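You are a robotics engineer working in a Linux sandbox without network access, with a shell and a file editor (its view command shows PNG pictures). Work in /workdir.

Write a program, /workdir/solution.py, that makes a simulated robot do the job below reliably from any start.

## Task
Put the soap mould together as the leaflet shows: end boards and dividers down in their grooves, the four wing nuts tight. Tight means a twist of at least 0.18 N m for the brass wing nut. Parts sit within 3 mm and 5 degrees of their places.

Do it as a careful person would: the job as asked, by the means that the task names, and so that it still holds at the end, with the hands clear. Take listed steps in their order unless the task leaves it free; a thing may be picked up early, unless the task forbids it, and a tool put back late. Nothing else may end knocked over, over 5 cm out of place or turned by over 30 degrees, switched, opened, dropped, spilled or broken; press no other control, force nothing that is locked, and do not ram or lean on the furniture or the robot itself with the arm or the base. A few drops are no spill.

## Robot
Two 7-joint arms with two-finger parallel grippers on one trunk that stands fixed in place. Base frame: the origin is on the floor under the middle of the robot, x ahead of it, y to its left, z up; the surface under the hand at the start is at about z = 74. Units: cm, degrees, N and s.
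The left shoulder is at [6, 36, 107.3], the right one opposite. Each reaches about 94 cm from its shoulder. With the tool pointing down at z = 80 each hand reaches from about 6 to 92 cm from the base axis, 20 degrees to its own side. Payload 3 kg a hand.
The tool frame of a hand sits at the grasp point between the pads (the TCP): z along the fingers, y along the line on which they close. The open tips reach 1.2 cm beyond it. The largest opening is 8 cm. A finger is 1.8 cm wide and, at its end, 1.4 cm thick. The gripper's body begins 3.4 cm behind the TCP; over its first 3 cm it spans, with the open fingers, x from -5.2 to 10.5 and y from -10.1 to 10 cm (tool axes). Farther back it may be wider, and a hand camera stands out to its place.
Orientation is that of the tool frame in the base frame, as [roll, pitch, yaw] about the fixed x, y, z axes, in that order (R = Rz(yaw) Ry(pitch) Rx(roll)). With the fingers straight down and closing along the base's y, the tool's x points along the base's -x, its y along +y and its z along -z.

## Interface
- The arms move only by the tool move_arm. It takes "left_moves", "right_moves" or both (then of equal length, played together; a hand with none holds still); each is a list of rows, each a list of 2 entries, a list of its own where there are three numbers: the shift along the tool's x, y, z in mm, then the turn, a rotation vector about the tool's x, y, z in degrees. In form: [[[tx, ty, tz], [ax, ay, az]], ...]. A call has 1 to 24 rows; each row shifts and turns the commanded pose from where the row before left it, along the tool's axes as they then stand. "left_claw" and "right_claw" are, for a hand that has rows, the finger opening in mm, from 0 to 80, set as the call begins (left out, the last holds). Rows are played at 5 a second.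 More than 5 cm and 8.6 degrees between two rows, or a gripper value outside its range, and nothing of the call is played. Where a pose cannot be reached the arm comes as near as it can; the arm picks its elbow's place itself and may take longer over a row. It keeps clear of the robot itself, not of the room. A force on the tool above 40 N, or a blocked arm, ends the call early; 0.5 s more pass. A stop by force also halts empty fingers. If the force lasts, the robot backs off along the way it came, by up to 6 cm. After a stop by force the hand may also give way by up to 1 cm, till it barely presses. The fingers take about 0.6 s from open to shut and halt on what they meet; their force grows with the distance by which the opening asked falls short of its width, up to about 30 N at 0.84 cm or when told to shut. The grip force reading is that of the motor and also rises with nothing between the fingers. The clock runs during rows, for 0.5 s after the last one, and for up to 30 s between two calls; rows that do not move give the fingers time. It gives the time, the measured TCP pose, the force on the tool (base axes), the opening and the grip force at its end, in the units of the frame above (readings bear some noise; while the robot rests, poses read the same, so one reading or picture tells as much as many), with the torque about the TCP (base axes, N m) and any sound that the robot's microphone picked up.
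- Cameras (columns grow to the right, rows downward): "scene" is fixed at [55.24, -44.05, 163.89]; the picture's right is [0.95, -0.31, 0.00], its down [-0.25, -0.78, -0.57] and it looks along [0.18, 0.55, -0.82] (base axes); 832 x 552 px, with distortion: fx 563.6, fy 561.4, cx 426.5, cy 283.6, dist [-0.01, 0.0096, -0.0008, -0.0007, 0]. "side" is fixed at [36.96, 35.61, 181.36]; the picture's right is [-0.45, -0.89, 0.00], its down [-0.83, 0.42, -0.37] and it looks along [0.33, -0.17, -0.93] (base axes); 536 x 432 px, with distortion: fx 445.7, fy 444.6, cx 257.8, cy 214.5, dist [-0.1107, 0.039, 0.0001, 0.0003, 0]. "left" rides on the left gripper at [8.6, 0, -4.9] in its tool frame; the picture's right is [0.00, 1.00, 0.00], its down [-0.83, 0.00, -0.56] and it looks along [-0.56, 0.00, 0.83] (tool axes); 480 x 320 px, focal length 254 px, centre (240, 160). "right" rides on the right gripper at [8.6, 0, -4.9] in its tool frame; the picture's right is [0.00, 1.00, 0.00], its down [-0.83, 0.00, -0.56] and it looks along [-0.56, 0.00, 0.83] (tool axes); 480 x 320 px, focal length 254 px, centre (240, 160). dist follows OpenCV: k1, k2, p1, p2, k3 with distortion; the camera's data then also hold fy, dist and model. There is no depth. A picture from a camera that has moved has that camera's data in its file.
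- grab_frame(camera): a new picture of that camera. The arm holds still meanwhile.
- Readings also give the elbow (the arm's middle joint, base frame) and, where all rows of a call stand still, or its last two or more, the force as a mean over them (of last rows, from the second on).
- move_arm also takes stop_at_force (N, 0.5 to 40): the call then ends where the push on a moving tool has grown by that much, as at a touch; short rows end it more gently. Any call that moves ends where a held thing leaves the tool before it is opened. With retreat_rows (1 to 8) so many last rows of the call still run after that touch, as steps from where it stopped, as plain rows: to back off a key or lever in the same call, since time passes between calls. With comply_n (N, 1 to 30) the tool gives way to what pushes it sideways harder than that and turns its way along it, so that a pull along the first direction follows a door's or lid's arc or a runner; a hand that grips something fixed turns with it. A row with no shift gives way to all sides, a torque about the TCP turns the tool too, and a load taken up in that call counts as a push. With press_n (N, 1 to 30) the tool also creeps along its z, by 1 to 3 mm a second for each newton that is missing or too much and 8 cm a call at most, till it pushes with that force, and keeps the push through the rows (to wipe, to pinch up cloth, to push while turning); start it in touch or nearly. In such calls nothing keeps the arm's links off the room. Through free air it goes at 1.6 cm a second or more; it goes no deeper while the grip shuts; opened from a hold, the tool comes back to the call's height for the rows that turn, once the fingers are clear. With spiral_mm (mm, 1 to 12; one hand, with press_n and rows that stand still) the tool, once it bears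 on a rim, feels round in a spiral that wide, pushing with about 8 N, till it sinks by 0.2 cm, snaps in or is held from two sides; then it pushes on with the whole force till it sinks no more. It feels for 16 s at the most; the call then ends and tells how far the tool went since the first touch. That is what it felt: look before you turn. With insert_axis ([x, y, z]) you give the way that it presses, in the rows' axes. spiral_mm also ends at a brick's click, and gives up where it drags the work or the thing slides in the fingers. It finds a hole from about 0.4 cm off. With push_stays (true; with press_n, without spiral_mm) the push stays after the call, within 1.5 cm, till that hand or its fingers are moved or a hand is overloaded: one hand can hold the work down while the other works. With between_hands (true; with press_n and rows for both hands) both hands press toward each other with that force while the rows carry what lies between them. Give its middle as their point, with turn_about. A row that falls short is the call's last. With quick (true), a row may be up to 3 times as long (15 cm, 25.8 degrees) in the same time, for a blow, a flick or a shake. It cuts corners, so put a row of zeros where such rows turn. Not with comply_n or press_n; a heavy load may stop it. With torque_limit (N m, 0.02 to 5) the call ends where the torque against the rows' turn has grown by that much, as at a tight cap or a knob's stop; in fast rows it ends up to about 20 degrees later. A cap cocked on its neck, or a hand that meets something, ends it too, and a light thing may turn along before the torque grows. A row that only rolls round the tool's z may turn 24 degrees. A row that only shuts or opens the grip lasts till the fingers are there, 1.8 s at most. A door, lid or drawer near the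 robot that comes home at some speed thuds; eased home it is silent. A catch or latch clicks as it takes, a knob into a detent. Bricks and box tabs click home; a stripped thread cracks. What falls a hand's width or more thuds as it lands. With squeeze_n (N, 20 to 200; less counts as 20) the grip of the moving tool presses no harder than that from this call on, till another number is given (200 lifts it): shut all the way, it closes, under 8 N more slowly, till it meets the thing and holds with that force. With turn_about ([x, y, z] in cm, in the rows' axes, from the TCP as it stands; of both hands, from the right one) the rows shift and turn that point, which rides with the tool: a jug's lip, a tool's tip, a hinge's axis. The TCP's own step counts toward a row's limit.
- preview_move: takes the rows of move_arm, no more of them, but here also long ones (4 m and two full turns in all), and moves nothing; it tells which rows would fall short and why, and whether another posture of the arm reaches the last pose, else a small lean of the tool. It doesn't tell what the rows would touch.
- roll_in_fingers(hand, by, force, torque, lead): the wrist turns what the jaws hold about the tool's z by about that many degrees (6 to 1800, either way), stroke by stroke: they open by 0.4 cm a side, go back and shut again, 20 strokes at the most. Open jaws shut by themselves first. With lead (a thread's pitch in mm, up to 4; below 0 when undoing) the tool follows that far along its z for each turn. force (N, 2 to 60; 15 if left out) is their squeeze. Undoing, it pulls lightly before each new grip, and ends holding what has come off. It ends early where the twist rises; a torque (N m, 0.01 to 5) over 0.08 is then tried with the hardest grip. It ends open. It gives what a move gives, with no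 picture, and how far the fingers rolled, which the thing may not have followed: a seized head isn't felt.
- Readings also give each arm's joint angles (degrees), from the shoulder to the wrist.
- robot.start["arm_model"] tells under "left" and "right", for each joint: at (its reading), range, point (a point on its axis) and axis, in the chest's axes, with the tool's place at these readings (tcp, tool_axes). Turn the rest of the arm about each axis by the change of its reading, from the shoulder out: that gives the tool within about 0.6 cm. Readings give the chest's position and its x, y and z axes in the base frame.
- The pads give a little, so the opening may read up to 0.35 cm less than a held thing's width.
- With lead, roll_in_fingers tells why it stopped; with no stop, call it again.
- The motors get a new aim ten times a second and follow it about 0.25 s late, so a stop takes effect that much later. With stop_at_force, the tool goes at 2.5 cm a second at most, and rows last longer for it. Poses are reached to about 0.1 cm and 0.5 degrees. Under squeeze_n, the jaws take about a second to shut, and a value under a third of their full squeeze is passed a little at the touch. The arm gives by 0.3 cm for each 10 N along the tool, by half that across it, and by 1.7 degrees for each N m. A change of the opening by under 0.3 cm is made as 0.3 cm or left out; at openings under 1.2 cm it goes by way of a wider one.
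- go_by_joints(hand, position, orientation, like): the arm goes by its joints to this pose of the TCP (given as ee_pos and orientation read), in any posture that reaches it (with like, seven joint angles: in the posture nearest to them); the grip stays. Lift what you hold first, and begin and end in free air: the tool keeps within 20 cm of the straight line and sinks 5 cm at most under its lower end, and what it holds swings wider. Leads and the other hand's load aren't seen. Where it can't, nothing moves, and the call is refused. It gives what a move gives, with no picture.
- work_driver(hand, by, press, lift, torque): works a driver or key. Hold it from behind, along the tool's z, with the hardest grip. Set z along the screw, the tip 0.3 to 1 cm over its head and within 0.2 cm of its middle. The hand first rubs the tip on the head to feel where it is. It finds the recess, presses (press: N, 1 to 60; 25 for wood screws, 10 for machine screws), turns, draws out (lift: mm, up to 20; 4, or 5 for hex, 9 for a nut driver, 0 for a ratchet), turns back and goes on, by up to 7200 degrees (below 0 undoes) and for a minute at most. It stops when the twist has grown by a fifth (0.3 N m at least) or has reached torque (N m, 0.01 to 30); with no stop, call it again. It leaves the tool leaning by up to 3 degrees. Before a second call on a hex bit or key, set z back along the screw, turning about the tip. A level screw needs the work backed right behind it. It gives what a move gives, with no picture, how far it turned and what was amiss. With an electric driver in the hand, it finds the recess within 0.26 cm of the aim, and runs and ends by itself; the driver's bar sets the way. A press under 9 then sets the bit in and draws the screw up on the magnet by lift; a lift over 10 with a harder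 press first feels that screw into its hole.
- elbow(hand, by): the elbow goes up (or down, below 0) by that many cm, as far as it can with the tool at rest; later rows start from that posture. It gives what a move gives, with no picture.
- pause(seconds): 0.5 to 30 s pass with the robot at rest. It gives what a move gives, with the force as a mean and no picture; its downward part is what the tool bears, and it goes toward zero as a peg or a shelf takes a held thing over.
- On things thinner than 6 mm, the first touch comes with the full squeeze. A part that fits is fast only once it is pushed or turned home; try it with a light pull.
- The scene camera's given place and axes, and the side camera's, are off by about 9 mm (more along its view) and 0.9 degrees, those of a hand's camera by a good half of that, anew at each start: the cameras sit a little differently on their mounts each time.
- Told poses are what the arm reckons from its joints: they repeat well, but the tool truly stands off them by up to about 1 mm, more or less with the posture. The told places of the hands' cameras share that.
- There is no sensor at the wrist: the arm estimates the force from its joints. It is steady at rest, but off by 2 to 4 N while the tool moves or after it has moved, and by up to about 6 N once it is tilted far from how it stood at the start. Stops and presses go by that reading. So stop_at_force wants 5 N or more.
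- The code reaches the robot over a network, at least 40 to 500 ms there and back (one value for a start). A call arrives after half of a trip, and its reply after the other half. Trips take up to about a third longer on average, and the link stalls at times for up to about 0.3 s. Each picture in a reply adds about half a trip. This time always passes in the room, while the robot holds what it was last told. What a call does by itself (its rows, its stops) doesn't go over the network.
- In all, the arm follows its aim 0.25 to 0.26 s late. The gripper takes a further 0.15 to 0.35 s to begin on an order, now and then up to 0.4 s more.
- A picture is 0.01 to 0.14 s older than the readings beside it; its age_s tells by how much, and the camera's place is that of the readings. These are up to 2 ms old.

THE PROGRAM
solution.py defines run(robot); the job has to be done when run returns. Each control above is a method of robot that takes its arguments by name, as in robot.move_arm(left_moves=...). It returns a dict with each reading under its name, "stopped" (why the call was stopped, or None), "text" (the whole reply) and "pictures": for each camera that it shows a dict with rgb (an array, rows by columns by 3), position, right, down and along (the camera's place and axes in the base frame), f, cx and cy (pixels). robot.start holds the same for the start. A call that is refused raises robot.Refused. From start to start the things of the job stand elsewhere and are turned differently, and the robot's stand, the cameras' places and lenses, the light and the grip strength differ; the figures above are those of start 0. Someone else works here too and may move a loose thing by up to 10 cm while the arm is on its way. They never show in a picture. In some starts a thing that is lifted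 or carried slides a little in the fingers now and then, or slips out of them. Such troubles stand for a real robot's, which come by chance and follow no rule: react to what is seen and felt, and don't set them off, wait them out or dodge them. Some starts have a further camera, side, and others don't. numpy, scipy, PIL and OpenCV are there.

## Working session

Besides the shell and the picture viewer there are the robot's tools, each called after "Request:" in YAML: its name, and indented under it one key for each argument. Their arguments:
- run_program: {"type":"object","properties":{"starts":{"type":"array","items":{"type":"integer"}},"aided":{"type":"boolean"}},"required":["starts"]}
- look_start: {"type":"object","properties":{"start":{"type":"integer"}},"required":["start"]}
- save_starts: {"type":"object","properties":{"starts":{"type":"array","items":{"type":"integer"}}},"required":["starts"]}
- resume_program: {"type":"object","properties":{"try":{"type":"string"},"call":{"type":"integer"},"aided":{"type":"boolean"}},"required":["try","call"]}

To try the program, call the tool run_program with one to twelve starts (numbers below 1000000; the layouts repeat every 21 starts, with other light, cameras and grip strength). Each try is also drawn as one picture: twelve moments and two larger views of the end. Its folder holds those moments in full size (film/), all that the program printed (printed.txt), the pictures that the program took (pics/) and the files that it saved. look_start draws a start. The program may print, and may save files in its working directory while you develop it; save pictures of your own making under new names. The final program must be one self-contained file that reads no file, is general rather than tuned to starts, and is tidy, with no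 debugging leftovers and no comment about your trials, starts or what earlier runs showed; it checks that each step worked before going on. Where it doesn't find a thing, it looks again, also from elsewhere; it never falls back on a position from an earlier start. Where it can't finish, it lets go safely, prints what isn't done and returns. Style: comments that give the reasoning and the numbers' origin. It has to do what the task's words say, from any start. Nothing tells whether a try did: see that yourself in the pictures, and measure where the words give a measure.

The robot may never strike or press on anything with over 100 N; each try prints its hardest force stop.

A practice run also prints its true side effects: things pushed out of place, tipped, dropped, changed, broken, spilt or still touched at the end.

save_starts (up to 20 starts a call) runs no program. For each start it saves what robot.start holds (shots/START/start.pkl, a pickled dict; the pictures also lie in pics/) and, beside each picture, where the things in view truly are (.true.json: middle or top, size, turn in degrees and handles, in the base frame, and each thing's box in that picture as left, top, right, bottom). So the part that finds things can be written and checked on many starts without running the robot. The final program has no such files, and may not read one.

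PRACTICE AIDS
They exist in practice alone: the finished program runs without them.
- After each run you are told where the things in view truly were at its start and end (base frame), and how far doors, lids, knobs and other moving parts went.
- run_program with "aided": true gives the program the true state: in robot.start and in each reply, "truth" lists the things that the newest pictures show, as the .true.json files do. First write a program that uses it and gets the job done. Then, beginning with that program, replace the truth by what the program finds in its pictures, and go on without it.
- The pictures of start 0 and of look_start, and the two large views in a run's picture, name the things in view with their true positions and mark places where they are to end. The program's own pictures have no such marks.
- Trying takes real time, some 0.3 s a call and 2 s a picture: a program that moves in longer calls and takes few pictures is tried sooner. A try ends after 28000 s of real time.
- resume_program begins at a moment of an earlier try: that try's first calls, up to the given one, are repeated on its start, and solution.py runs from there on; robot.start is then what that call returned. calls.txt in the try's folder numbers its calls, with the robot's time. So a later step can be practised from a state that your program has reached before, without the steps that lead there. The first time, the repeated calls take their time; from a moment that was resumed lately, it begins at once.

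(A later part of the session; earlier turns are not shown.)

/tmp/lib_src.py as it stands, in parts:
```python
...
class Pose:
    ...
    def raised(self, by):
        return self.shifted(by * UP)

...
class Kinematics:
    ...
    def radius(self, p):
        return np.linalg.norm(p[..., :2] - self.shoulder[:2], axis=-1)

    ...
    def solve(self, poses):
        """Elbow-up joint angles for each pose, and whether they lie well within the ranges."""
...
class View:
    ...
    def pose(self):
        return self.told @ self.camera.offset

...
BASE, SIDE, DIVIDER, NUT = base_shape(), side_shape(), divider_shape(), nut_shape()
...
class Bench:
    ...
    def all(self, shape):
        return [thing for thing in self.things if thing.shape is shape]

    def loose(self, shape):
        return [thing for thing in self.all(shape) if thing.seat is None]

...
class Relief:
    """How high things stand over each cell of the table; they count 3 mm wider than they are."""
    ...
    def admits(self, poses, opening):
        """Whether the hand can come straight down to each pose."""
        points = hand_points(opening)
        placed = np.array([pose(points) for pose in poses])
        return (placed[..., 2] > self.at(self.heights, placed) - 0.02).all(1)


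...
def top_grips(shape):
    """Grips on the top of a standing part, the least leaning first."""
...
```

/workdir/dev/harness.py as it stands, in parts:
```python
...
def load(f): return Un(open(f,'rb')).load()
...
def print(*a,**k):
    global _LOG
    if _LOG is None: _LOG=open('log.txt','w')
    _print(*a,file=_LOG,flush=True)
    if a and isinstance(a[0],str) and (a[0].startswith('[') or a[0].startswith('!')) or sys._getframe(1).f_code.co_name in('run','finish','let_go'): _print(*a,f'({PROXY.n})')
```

```bash
cd /workdir; dev/lg 031_start0 502 545 ; echo; dev/lg 031_start0 584 640 | grep -v "roll<"
```

```text
502 t804.3 l park<use n11 p[62.09 56. 99.83] e[0.09 -0. -0.17] F[-2.8 0. -0.6] Tz0.14 o7.97
504 t809.9 l t<screw_down n14 p[75.52 2.65 88.5] e[0.04 -0. 0.] F[-2.1 1. -1.6] Tz-0.05 o4.97
 fit base+9 share 0.95 [64.27 10.68 73.99] r[0. 0. 124.61] d[-0.04 0.09 0.05] [0. 0. 0.23]
 fit wing nut share 0.96 [75.46 2.77 80.96] r[-0.06 -0.36 -124.17] d[-0.01 -0.02 -0.04] [0.08 -0.04 -0.22]
507 t811.7 l t<screw_down n4 p[75.49 2.84 85.55] e[0.03 0.07 0.05] F[-0.9 0.4 -1.1] Tz0.13 o4.97
508 t813.9 l m<lower n8 p[75.51 2.79 82.56] e[0.05 0.02 0.06] F[-1.4 0.3 0.5] Tz0.16 o4.97
509 t816.0 l grip<screw_down n5 p[75.5 2.8 82.56] e[0.04 0.04 0.06] F[-2.2 0.3 0.6] Tz0.14 o1.38
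510 t817.6 l screw<screw_down n23 p[75.44 2.73 82.66] e[-0.02 -0.03 0.16] F[-1.4 0.7 -1.8] Tz0.37 o1.32 STOP row 6 (left hand): the torque grew by the amount asked; the
 twist 0.22999999999999998 28.700349066293462 False
511 t819.4 l grip<screw_down n4 p[75.44 2.72 82.67] e[0. -0.01 0.01] F[-0.8 1.2 -0.2] Tz0.07 o5.02
512 t820.4 l roll<screw_down n2 p[75.44 2.72 82.66] e[0. -0.01 0.] F[-0.8 1.3 -0.3] Tz0.09 o5.02
513 t822.6 l grip<screw_down n5 p[75.44 2.73 82.66] e[0. 0. 0.] F[-0.8 1.2 -0.2] Tz0.29 o1.32
514 t823.5 l screw<screw_down n23 p[75.43 2.71 82.67] e[-0.01 -0.02 0.01] F[-2.6 -0.3 -0.4] Tz0.55 o1.32 STOP row 2 (left hand): the torque grew by the amount asked; the
 twist 0.26000000000000006 1.1998254668532802 False
515 t825.2 l grip<screw_down n4 p[75.43 2.72 82.67] e[0. 0.01 0.] F[-2.8 -0.5 -1.6] Tz0.14 o5.02
516 t826.2 l roll<screw_down n2 p[75.43 2.71 82.67] e[0. 0. 0.] F[-2.8 -0.4 -1.6] Tz0.17 o5.02
517 t828.4 l grip<screw_down n5 p[75.44 2.72 82.67] e[0.01 0.01 0.] F[-2.1 -0.6 -1.2] Tz0.57 o1.32
518 t829.3 l screw<screw_down n23 p[75.43 2.71 82.68] e[0. 0. 0.01] F[-2.3 -0.6 -1.4] Tz0.53 o1.35 STOP row 2 (left hand): the torque grew by the amount asked; the
 twist -0.039999999999999925 1.1999999999999993 False
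519 t831.1 l grip<screw_down n4 p[75.43 2.71 82.68] e[0. 0. 0.] F[-2.2 -0.5 -2.2] Tz0.05 o5.05
520 t832.1 l roll<screw_down n2 p[75.43 2.71 82.68] e[0. 0. 0.] F[-2.2 -0.4 -2.2] Tz0.02 o5.05
521 t834.4 l grip<screw_down n5 p[75.43 2.71 82.68] e[0. 0. 0.] F[-2.4 -0.3 -1.] Tz0.46 o1.35
522 t835.3 l screw<screw_down n23 p[75.4 2.68 82.68] e[-0.03 -0.03 0.] F[-2.9 1. -1.9] Tz0.46 o1.35 STOP row 2 (left hand): the torque grew by the amount asked; the
 twist 0.0 1.0000872665069167 False
523 t837.3 l grip<screw_down n4 p[75.4 2.68 82.68] e[0. 0. 0.] F[-1.1 1.4 -0.4] Tz0.02 o5.05
524 t838.3 l roll<screw_down n2 p[75.41 2.68 82.68] e[0.01 0. 0.] F[-1.1 1.4 -0.4] Tz0.0 o5.05
525 t840.6 l grip<screw_down n5 p[75.4 2.66 82.69] e[0. -0.02 0.01] F[-1.2 0.7 -0.4] Tz0.54 o1.35
526 t841.6 l screw<screw_down n23 p[75.36 2.63 82.68] e[-0.04 -0.05 0.] F[-2.8 -1.3 -0.3] Tz0.19 o1.3 STOP row 2 (left hand): the torque grew by the amount asked; the
 twist -0.35000000000000003 2.799912733493077 False
527 t843.4 l grip<screw_down n4 p[75.39 2.71 82.7] e[0.03 0.08 0.02] F[-1.6 0.2 -0.1] Tz0.05 o5.0
528 t844.4 l roll<screw_down n2 p[75.39 2.71 82.7] e[0.03 0.08 0.02] F[-1.6 0.3 0.] Tz0.05 o5.0
529 t846.7 l grip<screw_down n5 p[75.39 2.7 82.71] e[0.03 0.07 0.03] F[-2.7 0. 0.2] Tz0.18 o1.3
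530 t847.6 l screw<screw_down n23 p[75.33 2.67 82.71] e[-0.03 0.04 0.03] F[-3.2 1.4 0.2] Tz0.57 o1.32 STOP row 2 (left hand): the torque grew by the amount asked; the
 twist 0.38999999999999996 1.7999999992025266 False
531 t849.6 l grip<screw_down n4 p[75.33 2.67 82.71] e[0. 0. 0.] F[-1.7 2.2 -0.3] Tz0.08 o5.02
532 t850.6 l roll<screw_down n2 p[75.32 2.67 82.68] e[-0.01 0. -0.03] F[-2.3 0.4 -2.] Tz0.14 o5.02
533 t853.0 l grip<screw_down n5 p[75.32 2.67 82.68] e[-0.01 0. -0.03] F[-2. 0.3 -2.1] Tz0.1 o1.32
534 t854.2 l screw<screw_down n23 p[75.31 2.66 82.75] e[-0.02 -0.01 0.04] F[-0.9 0.4 0.1] Tz0.5 o1.32 STOP row 4 (left hand): the torque grew by the amount asked; the
 twist 0.4 15.000000000000004 False
535 t856.0 l grip<screw_down n4 p[75.32 2.66 82.75] e[0.01 0. 0.] F[-1.4 0.4 -0.6] Tz0.02 o5.02
536 t857.4 l m<screw_down n4 p[75.28 2.7 89.68] e[-0.03 0.04 -0.07] F[-1.3 0.8 -3.2] Tz0.07 o5.02
 fit wing nut share 0.91 [75.33 2.6 80.97] r[-0.02 -0.1 44.76] d[-0.13 -0.17 -0.03] [0.01 -0.1 12.66]
== move_nut 537 t=857.4 ['wing nut']
== move_nut 537 t=857.4 ['wing nut']
== move_nut 537 t=857.4 ['wing nut']
== take 537 t=857.4 ['left', 'wing nut']
538 t863.1 l t<close_on n18 p[83.59 40.02 81.3] e[0.47 -0.14 -0.03] F[-1.9 0.6 -0.5] Tz0.18 o4.72
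 fit wing nut share 0.90 [83.15 38.83 75.04] r[63.75 2.64 -0.55] d[-0.05 -0.05 -0.01] [1.97 -0.81 -0.89]
540 t864.2 l m<close_on n1 p[83.65 39.96 79.39] e[0.56 -0.14 0.03] F[-3. 2. -0.6] Tz-0.03 o4.72
541 t866.6 l m<lower n9 p[83.67 39.97 75.7] e[0.58 -0.13 0.34] F[-3.6 1.2 5.9] Tz0.16 o4.75
542 t867.8 l grip<close_on n6 p[83.83 40.02 76.51] e[0.74 -0.08 1.14] F[-3.1 1.4 1.7] Tz-0.11 o1.27 STOP row 1 (left hand): the force on the tool passed its limit a
Looking again: the fingers missed the wing nut.
== let_go 542 t=867.8 []
544 t869.7 l grip<let_go n4 p[83.82 40.03 76.42] e[-0. 0.01 -0.06] F[-2.6 0.3 -0.9] Tz0.05 o4.78
545 t872.5 l m<let_go n11 p[83.79 40.05 91.71] e[-0.03 0.03 -0.09] F[-1.8 0.1 -3.] Tz0.0 o4.78

585 t939.0 l m<close_on n2 p[82.34 41.1 79.56] e[0. 0.04 -0.11] F[-1. 2.1 -1.9] Tz-0.02 o4.78
586 t941.5 l m<lower n9 p[82.33 41.1 75.68] e[-0.01 0.04 0.01] F[-1.3 0.2 0.5] Tz0.03 o4.78 STOP row 9 (left hand): the force on the tool changed by as much
587 t943.7 l grip<close_on n6 p[82.32 41.1 75.68] e[-0.01 0. 0.] F[-1.3 0.1 0.7] Tz0.02 o3.73
590 t950.6 l t<put_down n28 p[77.98 18.93 77.78] e[0.02 0.03 -0.01] F[-4.7 2.4 0.3] Tz0.46 o3.73
 fit wing nut held share 0.93 [-0.86 -0.03 1.11] r[-73.18 73.7 -66.45] d[-0. -0.03 -0.01] [0.24 -0. -0.19]
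592 t952.3 l m<lower n5 p[78.01 18.9 75.83] e[0.07 0.01 0.04] F[-3.8 2.6 1.] Tz0.55 o3.73
594 t954.2 l grip<release n4 p[78.02 18.91 75.81] e[0.08 0.02 0.01] F[-4. 1.8 0.4] Tz0.58 o4.83
595 t955.6 l m<release n4 p[77.97 18.91 82.75] e[0.03 0.02 -0.05] F[-4.2 1.9 -0.9] Tz0.29 o4.83
 fit wing nut share 0.86 [77.97 17.43 74.71] r[94.57 -16.39 -13.78] d[-0.02 0.15 -0.32] [-17.33 6.08 4.82]
 fit wing nut share 0.86 [77.99 17.46 74.97] r[95.58 -13.59 -17.14] d[-0. 0.18 -0.06] [-1.54 4.12 4.95]
 fit wing nut share 0.56 [77.94 16.68 74.11] r[25.43 -12.75 -17.69] d[0.33 0.26 0.11] [22.14 -17.69 5.81]
== move_nut 596 t=955.6 ['wing nut']
== take 596 t=955.6 ['left', 'wing nut']
597 t959.4 l t<close_on n11 p[77.49 16.11 81.56] e[-0.04 -0.05 -0.05] F[-2.2 1.4 0.6] Tz0.27 o4.83
 fit wing nut share 0.95 [77.9 17.52 74.8] r[98.86 -12.64 -11.84] d[-0.06 0.09 0.09] [4.02 0.29 3.81]
599 t960.5 l m<close_on n1 p[77.59 16.15 79.66] e[0.04 -0.01 0.05] F[-3.3 2.3 0.7] Tz0.42 o4.83
600 t963.0 l m<lower n10 p[77.57 16.17 75.64] e[0.02 0.01 0.03] F[-4.6 3.5 4.4] Tz0.44 o4.81
601 t965.2 l grip<close_on n6 p[77.57 16.14 75.62] e[0.01 -0.02 0.01] F[-4.4 0.7 2.7] Tz0.38 o3.7
604 t974.1 l t<put_down n38 p[80.13 20.3 77.73] e[0.01 -0.01 -0.] F[-0.4 -1.1 -1.8] Tz0.31 o3.7
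 fit wing nut held share 0.95 [-1.63 -0.02 -0.14] r[-34.55 35.01 -85.04] d[0.01 -0.02 0.01] [0.27 0.01 -0.11]
606 t975.8 l m<lower n5 p[80.14 20.35 75.7] e[-0. 0.06 -0.04] F[-0.1 0.3 -1.2] Tz0.33 o3.7
608 t977.5 l grip<release n4 p[80.14 20.35 75.7] e[-0. 0.05 -0.04] F[0. 0.3 -1.] Tz0.3 o4.78
609 t978.9 l m<release n4 p[80.21 20.33 82.73] e[0.07 0.03 -0.01] F[-1. -0.7 -2.6] Tz0.03 o4.78
 fit wing nut share 0.89 [79.61 19.58 75.05] r[64.65 -13.72 -19.14] d[-0. 0.06 0.02] [-0.67 -0.9 1.72]
 fit wing nut share 0.85 [79.6 19.56 74.87] r[23.92 115.61 114.7] d[-0.01 0.04 -0.16] [8. -2.67 1.27]
 fit wing nut share 0.62 [79.68 19.93 74.35] r[19.55 63.9 146.33] d[-0.31 -0.45 0.35] [-42.3 23.45 2.83]
== move_nut 610 t=978.9 ['wing nut']
== take 610 t=978.9 ['left', 'wing nut']
611 t982.9 l t<close_on n12 p[80.16 20.84 81.36] e[0.05 0.04 0.03] F[-0.9 -0.1 -0.6] Tz0.14 o4.78
 fit wing nut share 0.85 [79.61 19.56 75.1] r[62.5 -12.16 -19.84] d[0. -0.02 0.05] [-1.81 1.98 0.14]
613 t984.0 l m<close_on n1 p[80.11 20.77 79.23] e[-0.01 -0.02 -0.09] F[-1.6 1.5 -0.8] Tz0.06 o4.78
614 t986.3 l m<lower n9 p[80.13 20.79 75.37] e[0.01 -0. 0.05] F[-1.1 2.5 1.4] Tz0.31 o4.78
615 t988.5 l grip<close_on n6 p[80.16 20.77 75.37] e[0.04 -0.02 0.05] F[-1.7 1.9 1.3] Tz0.24 o3.73
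617 t992.0 l t<put_down n14 p[74.28 20.24 77.27] e[-0.01 0. -0.08] F[-1.9 0.6 0.7] Tz0.16 o3.73
 fit wing nut held share 0.97 [-1.31 0.02 0.32] r[-51.21 50.82 -79.13] d[-0. 0.02 -0.] [-0.2 0. 0.12]
619 t993.9 l m<lower n6 p[74.29 20.24 75.41] e[0.02 -0.01 0.06] F[-0.3 2.5 2.1] Tz0.21 o3.73
621 t995.6 l grip<release n4 p[74.29 20.26 75.34] e[0.02 0. -0.02] F[-2.5 0.7 1.7] Tz0.24 o4.83
622 t997.0 l m<release n4 p[74.25 20.26 82.32] e[-0.02 0. -0.04] F[-1.1 -0.3 -1.7] Tz0.05 o4.83
 fit wing nut share 0.94 [73.34 19.46 75.15] r[55.51 -27.88 -46.06] d[0.05 0.11 0.13] [-4.5 3.73 -3.61]
 fit wing nut share 0.81 [73.46 19.55 75.35] r[56.62 -28.66 -44.95] d[0.17 0.2 0.32] [-13.82 13.69 -3.21]
 fit wing nut share 0.30 [73.46 19.76 74.32] r[28.31 44.29 109.71] d[-0.52 -0.23 0.32] [-24.49 37.11 -14.74]
== move_nut 623 t=997.0 ['wing nut']
== move_nut 623 t=997.0 ['wing nut']
== move_nut 623 t=997.0 ['wing nut']
== take 623 t=997.0 ['left', 'wing nut']
624 t1001.4 l t<close_on n10 p[74.32 20.17 81.55] e[0. -0.06 -0.06] F[-2.2 1.2 0.7] Tz0.27 o4.83
 fit wing nut share 0.91 [73.21 19.34 74.93] r[51.58 111.59 83.82] d[-0.12 -0.13 -0.22] [8.6 -11.43 1.11]
626 t1002.5 l m<close_on n2 p[74.07 20.07 79.7] e[0.01 0.04 0.01] F[-2.2 1.3 -1.2] Tz0.1 o4.83
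627 t1004.9 l m<lower n9 p[74.05 20.04 75.62] e[-0.01 0.01 -0.07] F[-3. 0.2 -0.3] Tz0.32 o4.83
628 t1007.1 l grip<close_on n6 p[74.05 20.01 75.63] e[-0. -0.02 -0.05] F[-3.3 2.3 0.6] Tz0.26 o3.73
631 t1016.5 l t<put_down n41 p[78.06 18.88 77.75] e[0.05 0.03 0.01] F[-4.1 2.4 0.1] Tz0.45 o3.73
 fit wing nut held share 0.95 [-0.85 -0.03 0.94] r[-69.29 69.39 -69.18] d[-0.01 -0.03 -0.01] [0.09 -0. -0.]
633 t1018.2 l m<lower n5 p[78.05 18.84 75.72] e[0.06 -0. -0.02] F[-4. 1.1 2.] Tz0.5 o3.73
635 t1020.1 l grip<release n4 p[78.04 18.85 75.74] e[0.05 0.01 -0.] F[-3.3 0.7 -0.3] Tz0.39 o4.83
636 t1021.5 l m<release n4 p[77.97 18.88 82.65] e[-0.02 0.04 -0.09] F[-2.9 2.1 -1.] Tz0.21 o4.83
 fit wing nut share 0.97 [77.9 17.33 75.01] r[10.3 93.62 142.75] d[-0.1 -0.01 -0.02] [-0.42 0.93 0.72]
 fit wing nut share 0.98 [77.91 17.36 75.21] r[10.12 96.14 141.15] d[-0.09 0.02 0.18] [12.29 -1.94 0.75]
 fit wing nut share 0.79 [77.84 17.09 74.24] r[40.84 -2.94 -11.6] d[0.03 0.67 0.24] [40.24 -7.18 -0.11]
== move_nut 637 t=1021.5 ['wing nut']
== move_nut 637 t=1021.5 ['wing nut']
== move_nut 637 t=1021.5 ['wing nut']
Looking again: no hand can take a wing nut.
== let_go 637 t=1021.5 []
639 t1025.3 l m<let_go n7 p[77.99 18.87 91.76] e[-0.02 0.01 -0.04] F[-3.4 2.6 -2.2] Tz0.16 o4.83
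== survey 640 t=1025.3 []
```

```bash
cd /workdir; grep "^==\|^Looking" runs/031_start4/log.txt | awk '{printf "%s %s %s%s; ", $2,$3,$5,$6}' | sed 's/insert_boards [0-9]* [^;]*; //g; s/mount_sides [0-9]* [^;]*; //g; s/move_nut [0-9]* [^;]*; //g' | cut -c1-2500; echo; dev/lg 031_start4 38 80 | grep -v "grip<"; dev/lg 031_start4 740 860 | grep "fit base\|pull_base\|survey\|^ base"
```

```text
survey 2 []; steer_base 39 ['left',0]; steer_base 57 ['left',0]; take 70 ['left','side']; insert 77 ['left',0]; take 95 ['left','side']; insert 101 ['left',1]; take 116 ['right','end; insert 123 ['right',0]; take 136 ['right','end; insert 142 ['right',5]; take 155 ['right','divider']; insert 161 ['right',1]; take 174 ['right','divider']; insert 180 ['right',2]; take 193 ['right','divider']; insert 199 ['right',3]; again: the isnot; let_go 214 []; survey 217 []; take 252 ['right','divider']; insert 259 ['right',4]; fit_nuts 272 []; take 272 ['left','wing; take 287 ['left','wing; take 300 ['left','wing; take 314 ['left','wing; take 328 ['left','wing; take 342 ['left','wing; start_thread 349 ['left',0]; screw_down 365 ['left',0]; again: the nutdid; let_go 433 []; survey 436 []; fit_nuts 472 []; screw_down 472 ['left',0]; again: the nutdid; let_go 541 []; survey 544 []; pull_base 581 []; fit_nuts 591 []; screw_down 591 ['left',0]; again: the nutdid; let_go 658 []; survey 661 []; pull_base 697 []; take 697 ['left','wing; again: the armdid; let_go 705 []; survey 709 []; pull_base 745 []; pull_base 754 []; pull_base 763 []; pull_base 772 []; pull_base 781 []; pull_base 790 []; pull_base 799 []; pull_base 808 []; pull_base 817 []; pull_base 826 []; pull_base 835 []; pull_base 844 []; again: the couldnot; let_go 853 []; survey 856 []; pull_base 892 []; pull_base 902 []; pull_base 911 []; pull_base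 920 []; pull_base 929 []; pull_base 938 []; pull_base 947 []; pull_base 956 []; pull_base 965 []; pull_base 974 []; pull_base 983 []; fit_nuts 992 []; screw_down 992 ['left',0]; take 1022 ['left','wing; again: the armdid; let_go 1024 []; survey 1027 []; pull_base 1064 []; fit_nuts 1074 []; take 1074 ['left','wing; take 1089 ['left','wing; take 1103 ['left','wing; start_thread 1110 ['left',1]; screw_down 1125 ['left',1]; again: the nutdid; let_go 1193 []; survey 1196 []; fit_nuts 1232 []; screw_down 1232 ['left',1]; take 1286 ['left','wing; again: the armdid; let_go 1293 []; survey 1297 []; pull_base 1333 []; fit_nuts 1342 []; take 1342 ['left','wing; take 1356 ['left','wing; take 1371 ['left','wing; take 1385 ['left','wing; take 1401 ['left','wing; again: the armdid; let_go 1408 []; survey 1412 []; fit_nuts 1448 []; take 1448 ['left','wing; again: the handmet; let_go 1452 []; survey 1455 []; fit_nuts 1492 []; take 1492 ['left','wing; again: the handmet; let_go 1496 []; survey 1499 []; fit_nuts 1535 []; take 1535 ['left','wing; again: the handmet; let_go 1539 []; survey 15

 base [75.5 6. 74.] [0.98]
survey 39 took 6.1 [('base', None, [75.3, 5.8, 77.8]), ('slotted block', None, [74.8, -19.5, 75.1]), ('end board', None, [70.5, -28.6, 77.3]), ('divider', None, [72.2, -2
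== steer_base 39 t=57.8 ['left', 0]
41 t75.3 l t<steer_base n31 p[62.89 2.37 89.33] e[-0.02 0.01 -0.03] F[1.8 1.5 -0.7] Tz-0.11 o5.0
 fit base share 1.00 [75.17 5.81 73.96] r[0. 0. 15.48] d[-0.09 0.05 -0.] [0. 0. 0.09]
43 t76.5 l m<steer_base n2 p[62.74 2.33 83.83] e[-0.09 -0.06 -0.04] F[2.1 -0.1 0.1] Tz-0.07 o5.0
44 t78.5 l m<lower n7 p[62.78 2.41 81.36] e[-0.05 0.02 -0.01] F[1.6 -1. -0.8] Tz-0.11 o5.0
49 t98.5 l steer_base<g n5 p[60.73 -1.66 81.36] e[-0.09 -0.01 -0.04] F[4.2 1.5 -3.8] Tz-0.01 o6.84
 fit base share 1.00 [71.28 5.66 73.95] r[0. 0. 33.93] d[0.14 -0.03 -0.05] [0. 0. -1.27]
51 t100.1 l steer_base<g n5 p[61.85 -5.88 81.34] e[-0.14 -0.1 -0.06] F[-0.3 -0.3 -3.3] Tz-0.24 o6.84
 fit base share 1.00 [69.79 4.13 73.94] r[0. 0. 52.28] d[0.56 -0.4 -0.06] [0. 0. -2.42]
53 t101.8 l steer_base<g n5 p[62.93 -7.67 81.32] e[-0.1 -0.04 -0.08] F[2.9 1.4 -2.9] Tz-0.46 o6.82
 fit base share 1.00 [66.96 4.4 73.97] r[0. 0. 70.77] d[0.74 -0.25 -0.03] [0. 0. -4.23]
56 t105.2 l m<steer_base n4 p[62.94 -7.6 89.37] e[-0.08 0.02 -0.03] F[1.7 -2.3 -1.2] Tz-0.11 o4.97
 fit base share 1.00 [67. 4.35 73.96] r[0. 0. 71.18] d[0.03 -0.05 -0.01] [0. 0. 0.42]
== steer_base 57 t=105.2 ['left', 0]
58 t112.5 l t<steer_base n23 p[71.12 16.43 89.36] e[-0. -0.04 0.] F[0.5 -0.2 -0.2] Tz-0.03 o4.97
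 fit base share 1.00 [67.03 4.4 73.95] r[0. 0. 71.19] d[0.04 0.05 -0.] [0. 0. 0.]
60 t113.6 l m<steer_base n2 p[71.15 16.57 83.89] e[-0.02 0.06 0.04] F[0.8 -0.1 -0.3] Tz-0.18 o4.97
61 t115.3 l m<lower n6 p[71.07 16.51 81.35] e[-0.1 -0. -0.] F[2.1 -0.3 2.2] Tz-0.03 o4.97
66 t135.3 l steer_base<g n4 p[63.57 15.18 81.35] e[-0.06 0.05 -0.05] F[2.9 1.9 -0.8] Tz0.17 o6.85
 fit base share 1.00 [62.86 2.45 73.94] r[0. 0. 87.5] d[-0.14 0.05 -0.06] [0. 0. 0.1]
69 t138.5 l m<steer_base n4 p[63.56 15.14 89.4] e[-0.07 -0. -0.] F[2.5 -0.2 -2.9] Tz-0.05 o5.02
 fit base share 1.00 [62.93 2.41 73.93] r[0. 0. 87.2] d[0.06 -0.05 -0.] [0. 0. -0.3]
== mount_sides 70 t=138.5 []
== take 70 t=138.5 ['left', 'side']
72 t147.3 l t<close_on n37 p[72.43 46.74 84.49] e[0.02 -0.06 0.01] F[0.7 -0.3 -0.7] Tz-0.08 o3.62
 fit side share 0.99 [72.39 46.82 73.98] r[0. 0. -1.52] d[-0.02 0.02 0.01] [0. 0. 0.01]
74 t148.4 l m<close_on n1 p[72.37 46.78 82.51] e[-0.02 -0.04 0.02] F[1.5 -0.2 0.5] Tz0.04 o3.62
75 t150.7 l m<lower n9 p[72.4 46.79 78.45] e[0.01 -0.03 -0.04] F[1.5 -0.2 2.3] Tz0.16 o3.62
== insert 77 t=152.9 ['left', 0]
78 t157.0 l t<over_mould n17 p[67.52 2.02 88.27] e[-0.1 -0.12 -0.04] F[0.8 0.5 -3.9] Tz-0.04 o2.4
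 fit base share 1.00 [62.9 2.31 73.93] r[0. 0. 87.21] d[-0.03 -0.1 0.] [0. 0. 0.02]
 fit side held share 0.80 [0.04 -0.01 4.48] r[0.01 0.09 179.94] d[0. -0.01 0.] [-0.06 -0.01 -0.06]
 fit base share 1.00 [62.9 2.31 73.93] r[0. 0. 87.25] d[0. -0. 0.] [0. 0. 0.04]
 line_up [0.06 0.03 1.88]
 base [69.89 -0.83 73.97] [0.72 0.85 0.83 0.89]
survey 745 took 8.7 [('base', None, [69.9, -0.8, 77.8]), ('side', 0, [72.9, -4.5, 78.3]), ('side', 1, [66.8, 2.8, 78.3]), ('divider', 1, [65.3, -4.7, 79.3]), ('divider', 
== pull_base 745 t=1207.6 []
 fit base+9 share 0.95 [69.85 -0.75 73.96] r[0. 0. 39.26] d[-0.03 0.08 -0.] [0. 0. 0.03]
751 t1230.6 l m<pull_base n14 p[72.71 0.33 80.23] e[-0.12 -0.29 -0.03] F[1.5 -8.3 0.6] Tz0.24 o2.39
752 t1232.6 l grip<pull_base n4 p[72.71 0.34 80.23] e[-0.12 -0.28 -0.03] F[1.3 -2.4 0.4] Tz0.01 o3.19
753 t1233.9 l m<pull_base n4 p[72.7 0.64 88.17] e[-0.13 0.02 -0.09] F[2.3 -0.6 -1.2] Tz-0.18 o3.19
 fit base+9 share 0.94 [69.71 3.98 73.95] r[0. 0. 39.78] d[0.1 0.05 -0.05] [0. 0. -3.78]
== pull_base 754 t=1233.9 []
 fit base+9 share 0.92 [69.69 3.94 73.96] r[0. 0. 39.8] d[-0.02 -0.04 0.01] [0. 0. 0.02]
760 t1251.4 l m<pull_base n14 p[64.32 3.59 80.26] e[0.13 0.37 -0.] F[2.9 5.5 -0.6] Tz0.23 o2.4
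761 t1253.4 l grip<pull_base n4 p[64.32 3.6 80.26] e[0.13 0.38 -0.] F[0.6 -0.1 -1.] Tz-0.05 o3.2
762 t1254.7 l m<pull_base n4 p[64.15 3.26 88.2] e[-0.04 0.04 -0.06] F[1.6 -0.4 -0.9] Tz-0.29 o3.2
 fit base+9 share 0.88 [67.37 0.05 73.95] r[0. 0. 40.97] d[-0.22 0.05 -0.05] [0. 0. -5.09]
== pull_base 763 t=1254.7 []
 fit base+9 share 0.90 [67.38 0.06 73.96] r[0. 0. 41.05] d[0.01 0. 0.01] [0. 0. 0.08]
769 t1267.3 l m<pull_base n14 p[64.36 -1.1 80.19] e[0.06 0.3 -0.07] F[1. 6.5 -0.3] Tz-0.04 o2.4
770 t1269.3 l grip<pull_base n4 p[64.36 -1.1 80.19] e[0.06 0.3 -0.07] F[-0.5 1.2 -0.2] Tz-0.15 o3.2
771 t1270.6 l m<pull_base n4 p[64.19 -1.35 88.19] e[-0.11 0.05 -0.07] F[-0.1 -0.6 -2.3] Tz-0.21 o3.2
 fit base+9 share 0.87 [67.43 -4.58 73.98] r[0. 0. 41.26] d[-0.21 0.11 -0.02] [0. 0. -4.2]
== pull_base 772 t=1270.6 []
 fit base+9 share 0.93 [67.47 -4.55 73.94] r[0. 0. 41.18] d[0.04 0.03 -0.04] [0. 0. -0.07]
778 t1288.3 l m<pull_base n14 p[70.39 -3.45 80.24] e[-0.16 -0.36 -0.] F[1.9 -8.3 -0.9] Tz0.07 o2.39
779 t1290.5 l grip<pull_base n4 p[70.38 -3.44 80.24] e[-0.17 -0.35 -0.] F[1.5 -2.1 -0.8] Tz-0.1 o3.19
780 t1291.8 l m<pull_base n4 p[70.45 -3.06 88.18] e[-0.1 0.03 -0.06] F[1.4 -0.1 -1.2] Tz-0.14 o3.19
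 fit base+9 share 0.93 [67.25 0.06 73.96] r[0. 0. 41.69] d[0.09 -0.11 -0.04] [0. 0. -4.07]
== pull_base 781 t=1291.8 []
 fit base+9 share 0.88 [67.23 0.01 73.96] r[0. 0. 41.83] d[-0.02 -0.05 0.01] [0. 0. 0.14]
787 t1309.3 l m<pull_base n14 p[64.14 -1.16 80.31] e[0.05 0.33 0.04] F[1.5 5.7 2.1] Tz0.26 o2.4
788 t1311.4 l grip<pull_base n4 p[64.13 -1.16 80.31] e[0.03 0.33 0.04] F[1.4 0.1 0.2] Tz0.07 o3.2
789 t1312.8 l m<pull_base n4 p[63.98 -1.45 88.18] e[-0.12 0.04 -0.09] F[1.3 -0.5 -1.1] Tz-0.07 o3.2
 fit base+9 share 0.81 [67.39 -4.47 73.95] r[0. 0. 42.43] d[-0.12 0.21 -0.05] [0. 0. -3.81]
== pull_base 790 t=1312.8 []
 fit base+9 share 0.93 [67.39 -4.45 73.96] r[0. 0. 42.33] d[-0. 0.02 0.01] [0. 0. -0.1]
796 t1330.2 l m<pull_base n14 p[70.38 -3.07 80.18] e[-0.17 -0.14 -0.08] F[0.4 -7.3 -1.1] Tz0.12 o2.39
797 t1332.4 l grip<pull_base n4 p[70.38 -3.06 80.18] e[-0.17 -0.13 -0.08] F[0.9 -3.1 -1.1] Tz-0.1 o3.19
798 t1333.7 l m<pull_base n4 p[70.52 -2.86 88.26] e[-0.03 0.07 -0.] F[1.1 0.3 -1.1] Tz-0.27 o3.19
 fit base+9 share 0.92 [67.18 0.39 73.94] r[0. 0. 43.09] d[0.05 0.13 -0.06] [0. 0. -3.95]
== pull_base 799 t=1333.7 []
 fit base+9 share 0.85 [67.2 0.36 73.95] r[0. 0. 43.26] d[0.02 -0.03 0.01] [0. 0. 0.16]
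805 t1351.3 l m<pull_base n14 p[63.97 -0.9 80.19] e[-0.01 0.32 -0.06] F[-2.2 10.3 5.9] Tz-0.06 o2.4
806 t1353.3 l grip<pull_base n4 p[63.97 -0.91 80.19] e[-0.01 0.31 -0.06] F[1.7 1.8 -1.] Tz-0.2 o3.2
807 t1354.6 l m<pull_base n4 p[63.84 -1.16 88.15] e[-0.14 0.06 -0.1] F[1.5 -0.3 -0.9] Tz-0.24 o3.2
 fit base+9 share 0.82 [67.17 -4.31 73.96] r[0. 0. 43.66] d[-0.28 0.04 -0.04] [0. 0. -4.1]
== pull_base 808 t=1354.6 []
 fit base+9 share 0.93 [67.15 -4.26 73.97] r[0. 0. 43.56] d[-0.02 0.05 0.02] [0. 0. -0.1]
814 t1372.0 l m<pull_base n14 p[70.2 -2.95 80.25] e[-0.19 -0.29 -0.02] F[-0.9 -8.7 -0.6] Tz0.11 o2.39
815 t1374.0 l grip<pull_base n4 p[70.2 -2.95 80.25] e[-0.19 -0.29 -0.02] F[1.1 -2.8 -1.] Tz-0.26 o3.19
816 t1375.3 l m<pull_base n4 p[70.31 -2.62 88.2] e[-0.08 0.04 -0.07] F[0.8 -0.5 -1.2] Tz-0.15 o3.19
 fit base+9 share 0.92 [66.95 0.41 73.97] r[0. 0. 44.08] d[0.05 -0.01 -0.03] [0. 0. -4.3]
== pull_base 817 t=1375.3 []
 fit base+9 share 0.85 [66.95 0.38 73.95] r[0. 0. 44.26] d[-0. -0.02 -0.02] [0. 0. 0.18]
823 t1392.2 l m<pull_base n14 p[63.69 -0.89 80.25] e[0.01 0.36 -0.] F[1.9 6.5 -0.1] Tz0.12 o2.4
824 t1394.2 l grip<pull_base n4 p[63.66 -0.9 80.24] e[-0.02 0.35 -0.01] F[0.6 0.8 -0.8] Tz-0.17 o3.2
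825 t1395.5 l m<pull_base n4 p[63.62 -1.19 88.24] e[-0.06 0.06 -0.01] F[0.7 0.2 -2.1] Tz-0.21 o3.2
 fit base+9 share 0.85 [66.94 -4.2 73.96] r[0. 0. 44.89] d[-0.28 0.11 -0.04] [0. 0. -3.94]
== pull_base 826 t=1395.5 []
 fit base+9 share 0.92 [66.97 -4.17 73.97] r[0. 0. 44.79] d[0.03 0.03 0.01] [0. 0. -0.1]
832 t1412.6 l m<pull_base n14 p[70.14 -2.72 80.23] e[-0.14 -0.22 -0.05] F[2. -7.9 -1.5] Tz0.1 o2.39
833 t1414.8 l grip<pull_base n4 p[70.14 -2.72 80.23] e[-0.14 -0.22 -0.05] F[1.6 -2.2 -1.5] Tz-0.09 o3.19
834 t1416.1 l m<pull_base n4 p[70.23 -2.44 88.27] e[-0.05 0.06 -0.01] F[0.9 -0.3 -2.2] Tz-0.03 o3.19
 fit base+9 share 0.92 [66.83 0.61 73.97] r[0. 0. 45.21] d[0.16 0.1 -0.03] [0. 0. -4.49]
== pull_base 835 t=1416.1 []
 fit base+9 share 0.88 [66.83 0.57 73.96] r[0. 0. 45.42] d[-0.01 -0.04 -0.01] [0. 0. 0.21]
841 t1433.0 l m<pull_base n14 p[63.5 -0.75 80.24] e[0.03 0.38 -0.02] F[-0.7 7. 1.6] Tz0.24 o2.4
842 t1434.9 l grip<pull_base n4 p[63.49 -0.74 80.24] e[0.02 0.39 -0.02] F[-0.2 1.4 0.4] Tz-0.16 o3.2
843 t1436.3 l m<pull_base n4 p[63.44 -1.08 88.29] e[-0.03 0.05 0.03] F[0.9 -1.1 -1.4] Tz-0.27 o3.2
 fit base+9 share 0.84 [66.91 -3.9 73.94] r[0. 0. 46.12] d[-0.19 0.2 -0.06] [0. 0. -3.94]
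== pull_base 844 t=1436.3 []
 fit base+9 share 0.93 [66.92 -3.86 73.99] r[0. 0. 45.98] d[0.02 0.04 0.05] [0. 0. -0.13]
850 t1453.2 l m<pull_base n14 p[70.12 -2.35 80.31] e[-0.18 -0.22 0.02] F[0. -8.4 0.2] Tz0.16 o2.39
851 t1455.4 l grip<pull_base n4 p[70.12 -2.35 80.31] e[-0.18 -0.22 0.02] F[0.3 -2.3 -0.5] Tz-0.19 o3.19
852 t1456.7 l m<pull_base n4 p[70.21 -2.09 88.28] e[-0.09 0.04 -0.01] F[-0.9 -1.5 -0.7] Tz-0.18 o3.19
 fit base+9 share 0.92 [66.76 0.86 73.99] r[0. 0. 46.57] d[0.12 0.07 -0.01] [0. 0. -4.46]
== survey 856 t=1458.2 []
```

```bash
cd /workdir; ls runs/031_start2/state*; dev/py <<'E'
job,n=load('/workdir/runs/031_start2/state_597.pkl') if 0 else load(sorted(glob.glob('/workdir/runs/031_start2/state_*.pkl'),key=lambda f:int(f.split('_')[-1][:-4]))[-2])
b=job.bench
print(n,[(t.middle,t.pose.lean,t.pose.yaw) for t in b.all(NUT)])
for nut in b.loose(NUT):
  if nut.pose.lean<20:
    for arm in job.arms:
      for g in top_grips(NUT)[:2]:
        P=nut.pose@g.pose; r=Relief(b,[nut])
        print(arm.name,P.p,r.admits([P],g.opening),arm.kinematics.solve([P,P.raised(9)]),arm.kinematics.radius(P.p))
E
```

```text
runs/031_start2/state_119.pkl
runs/031_start2/state_1265.pkl
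runs/031_start2/state_1302.pkl
runs/031_start2/state_159.pkl
runs/031_start2/state_1617.pkl
runs/031_start2/state_1653.pkl
runs/031_start2/state_1968.pkl
runs/031_start2/state_2004.pkl
runs/031_start2/state_235.pkl
runs/031_start2/state_561.pkl
runs/031_start2/state_597.pkl
runs/031_start2/state_71.pkl
runs/031_start2/state_914.pkl
runs/031_start2/state_950.pkl
1968 [(array([79.365, 30.004, 74.57 ]), np.float64(117.15480896015508), np.float64(-163.81834727805156)), (array([70.83 , 64.845, 74.727]), np.float64(113.29176452217104), np.float64(38.96107987656879)), (array([73.166, 33.077, 74.571]), np.float64(115.72518761724466), np.float64(49.66315052683777)), (array([76.035, 13.964, 75.016]), np.float64(1.0538590547498143), np.float64(148.92998153959144))]
left [76.023 13.956 75.791] [False] (array([[  17.591,   57.6  ,    0.   ,   76.642,   -1.157,   45.11 , -102.642],
       [  17.611,   47.847,    0.   ,   79.936,   -1.046,   51.568, -102.789]]), array([ True,  True])) 73.40401401596772
left [76.023 13.956 75.791] [False] (array([[17.597, 57.592,  0.   , 76.656, -1.158, 45.103, 77.364],
       [17.617, 47.839,  0.   , 79.95 , -1.046, 51.562, 77.217]]), array([ True,  True])) 73.40401401596772
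right [76.023 13.956 75.791] [False] (array([[  35.525,   79.996,    0.   ,   32.832,   -0.038,   65.931, -203.408],
       [  35.525,   71.798,    0.   ,   36.344,   -0.035,   70.578, -203.41 ]]), array([False, False])) 86.02338952022714
right [76.023 13.956 75.791] [False] (array([[ 35.524,  72.78 ,   0.   ,  46.354,  -0.036,  59.518, -23.405],
       [ 35.527, 111.085,   0.   , -35.439,  -0.032, 101.157, -23.426]]), array([False, False])) 86.02338952022714
```

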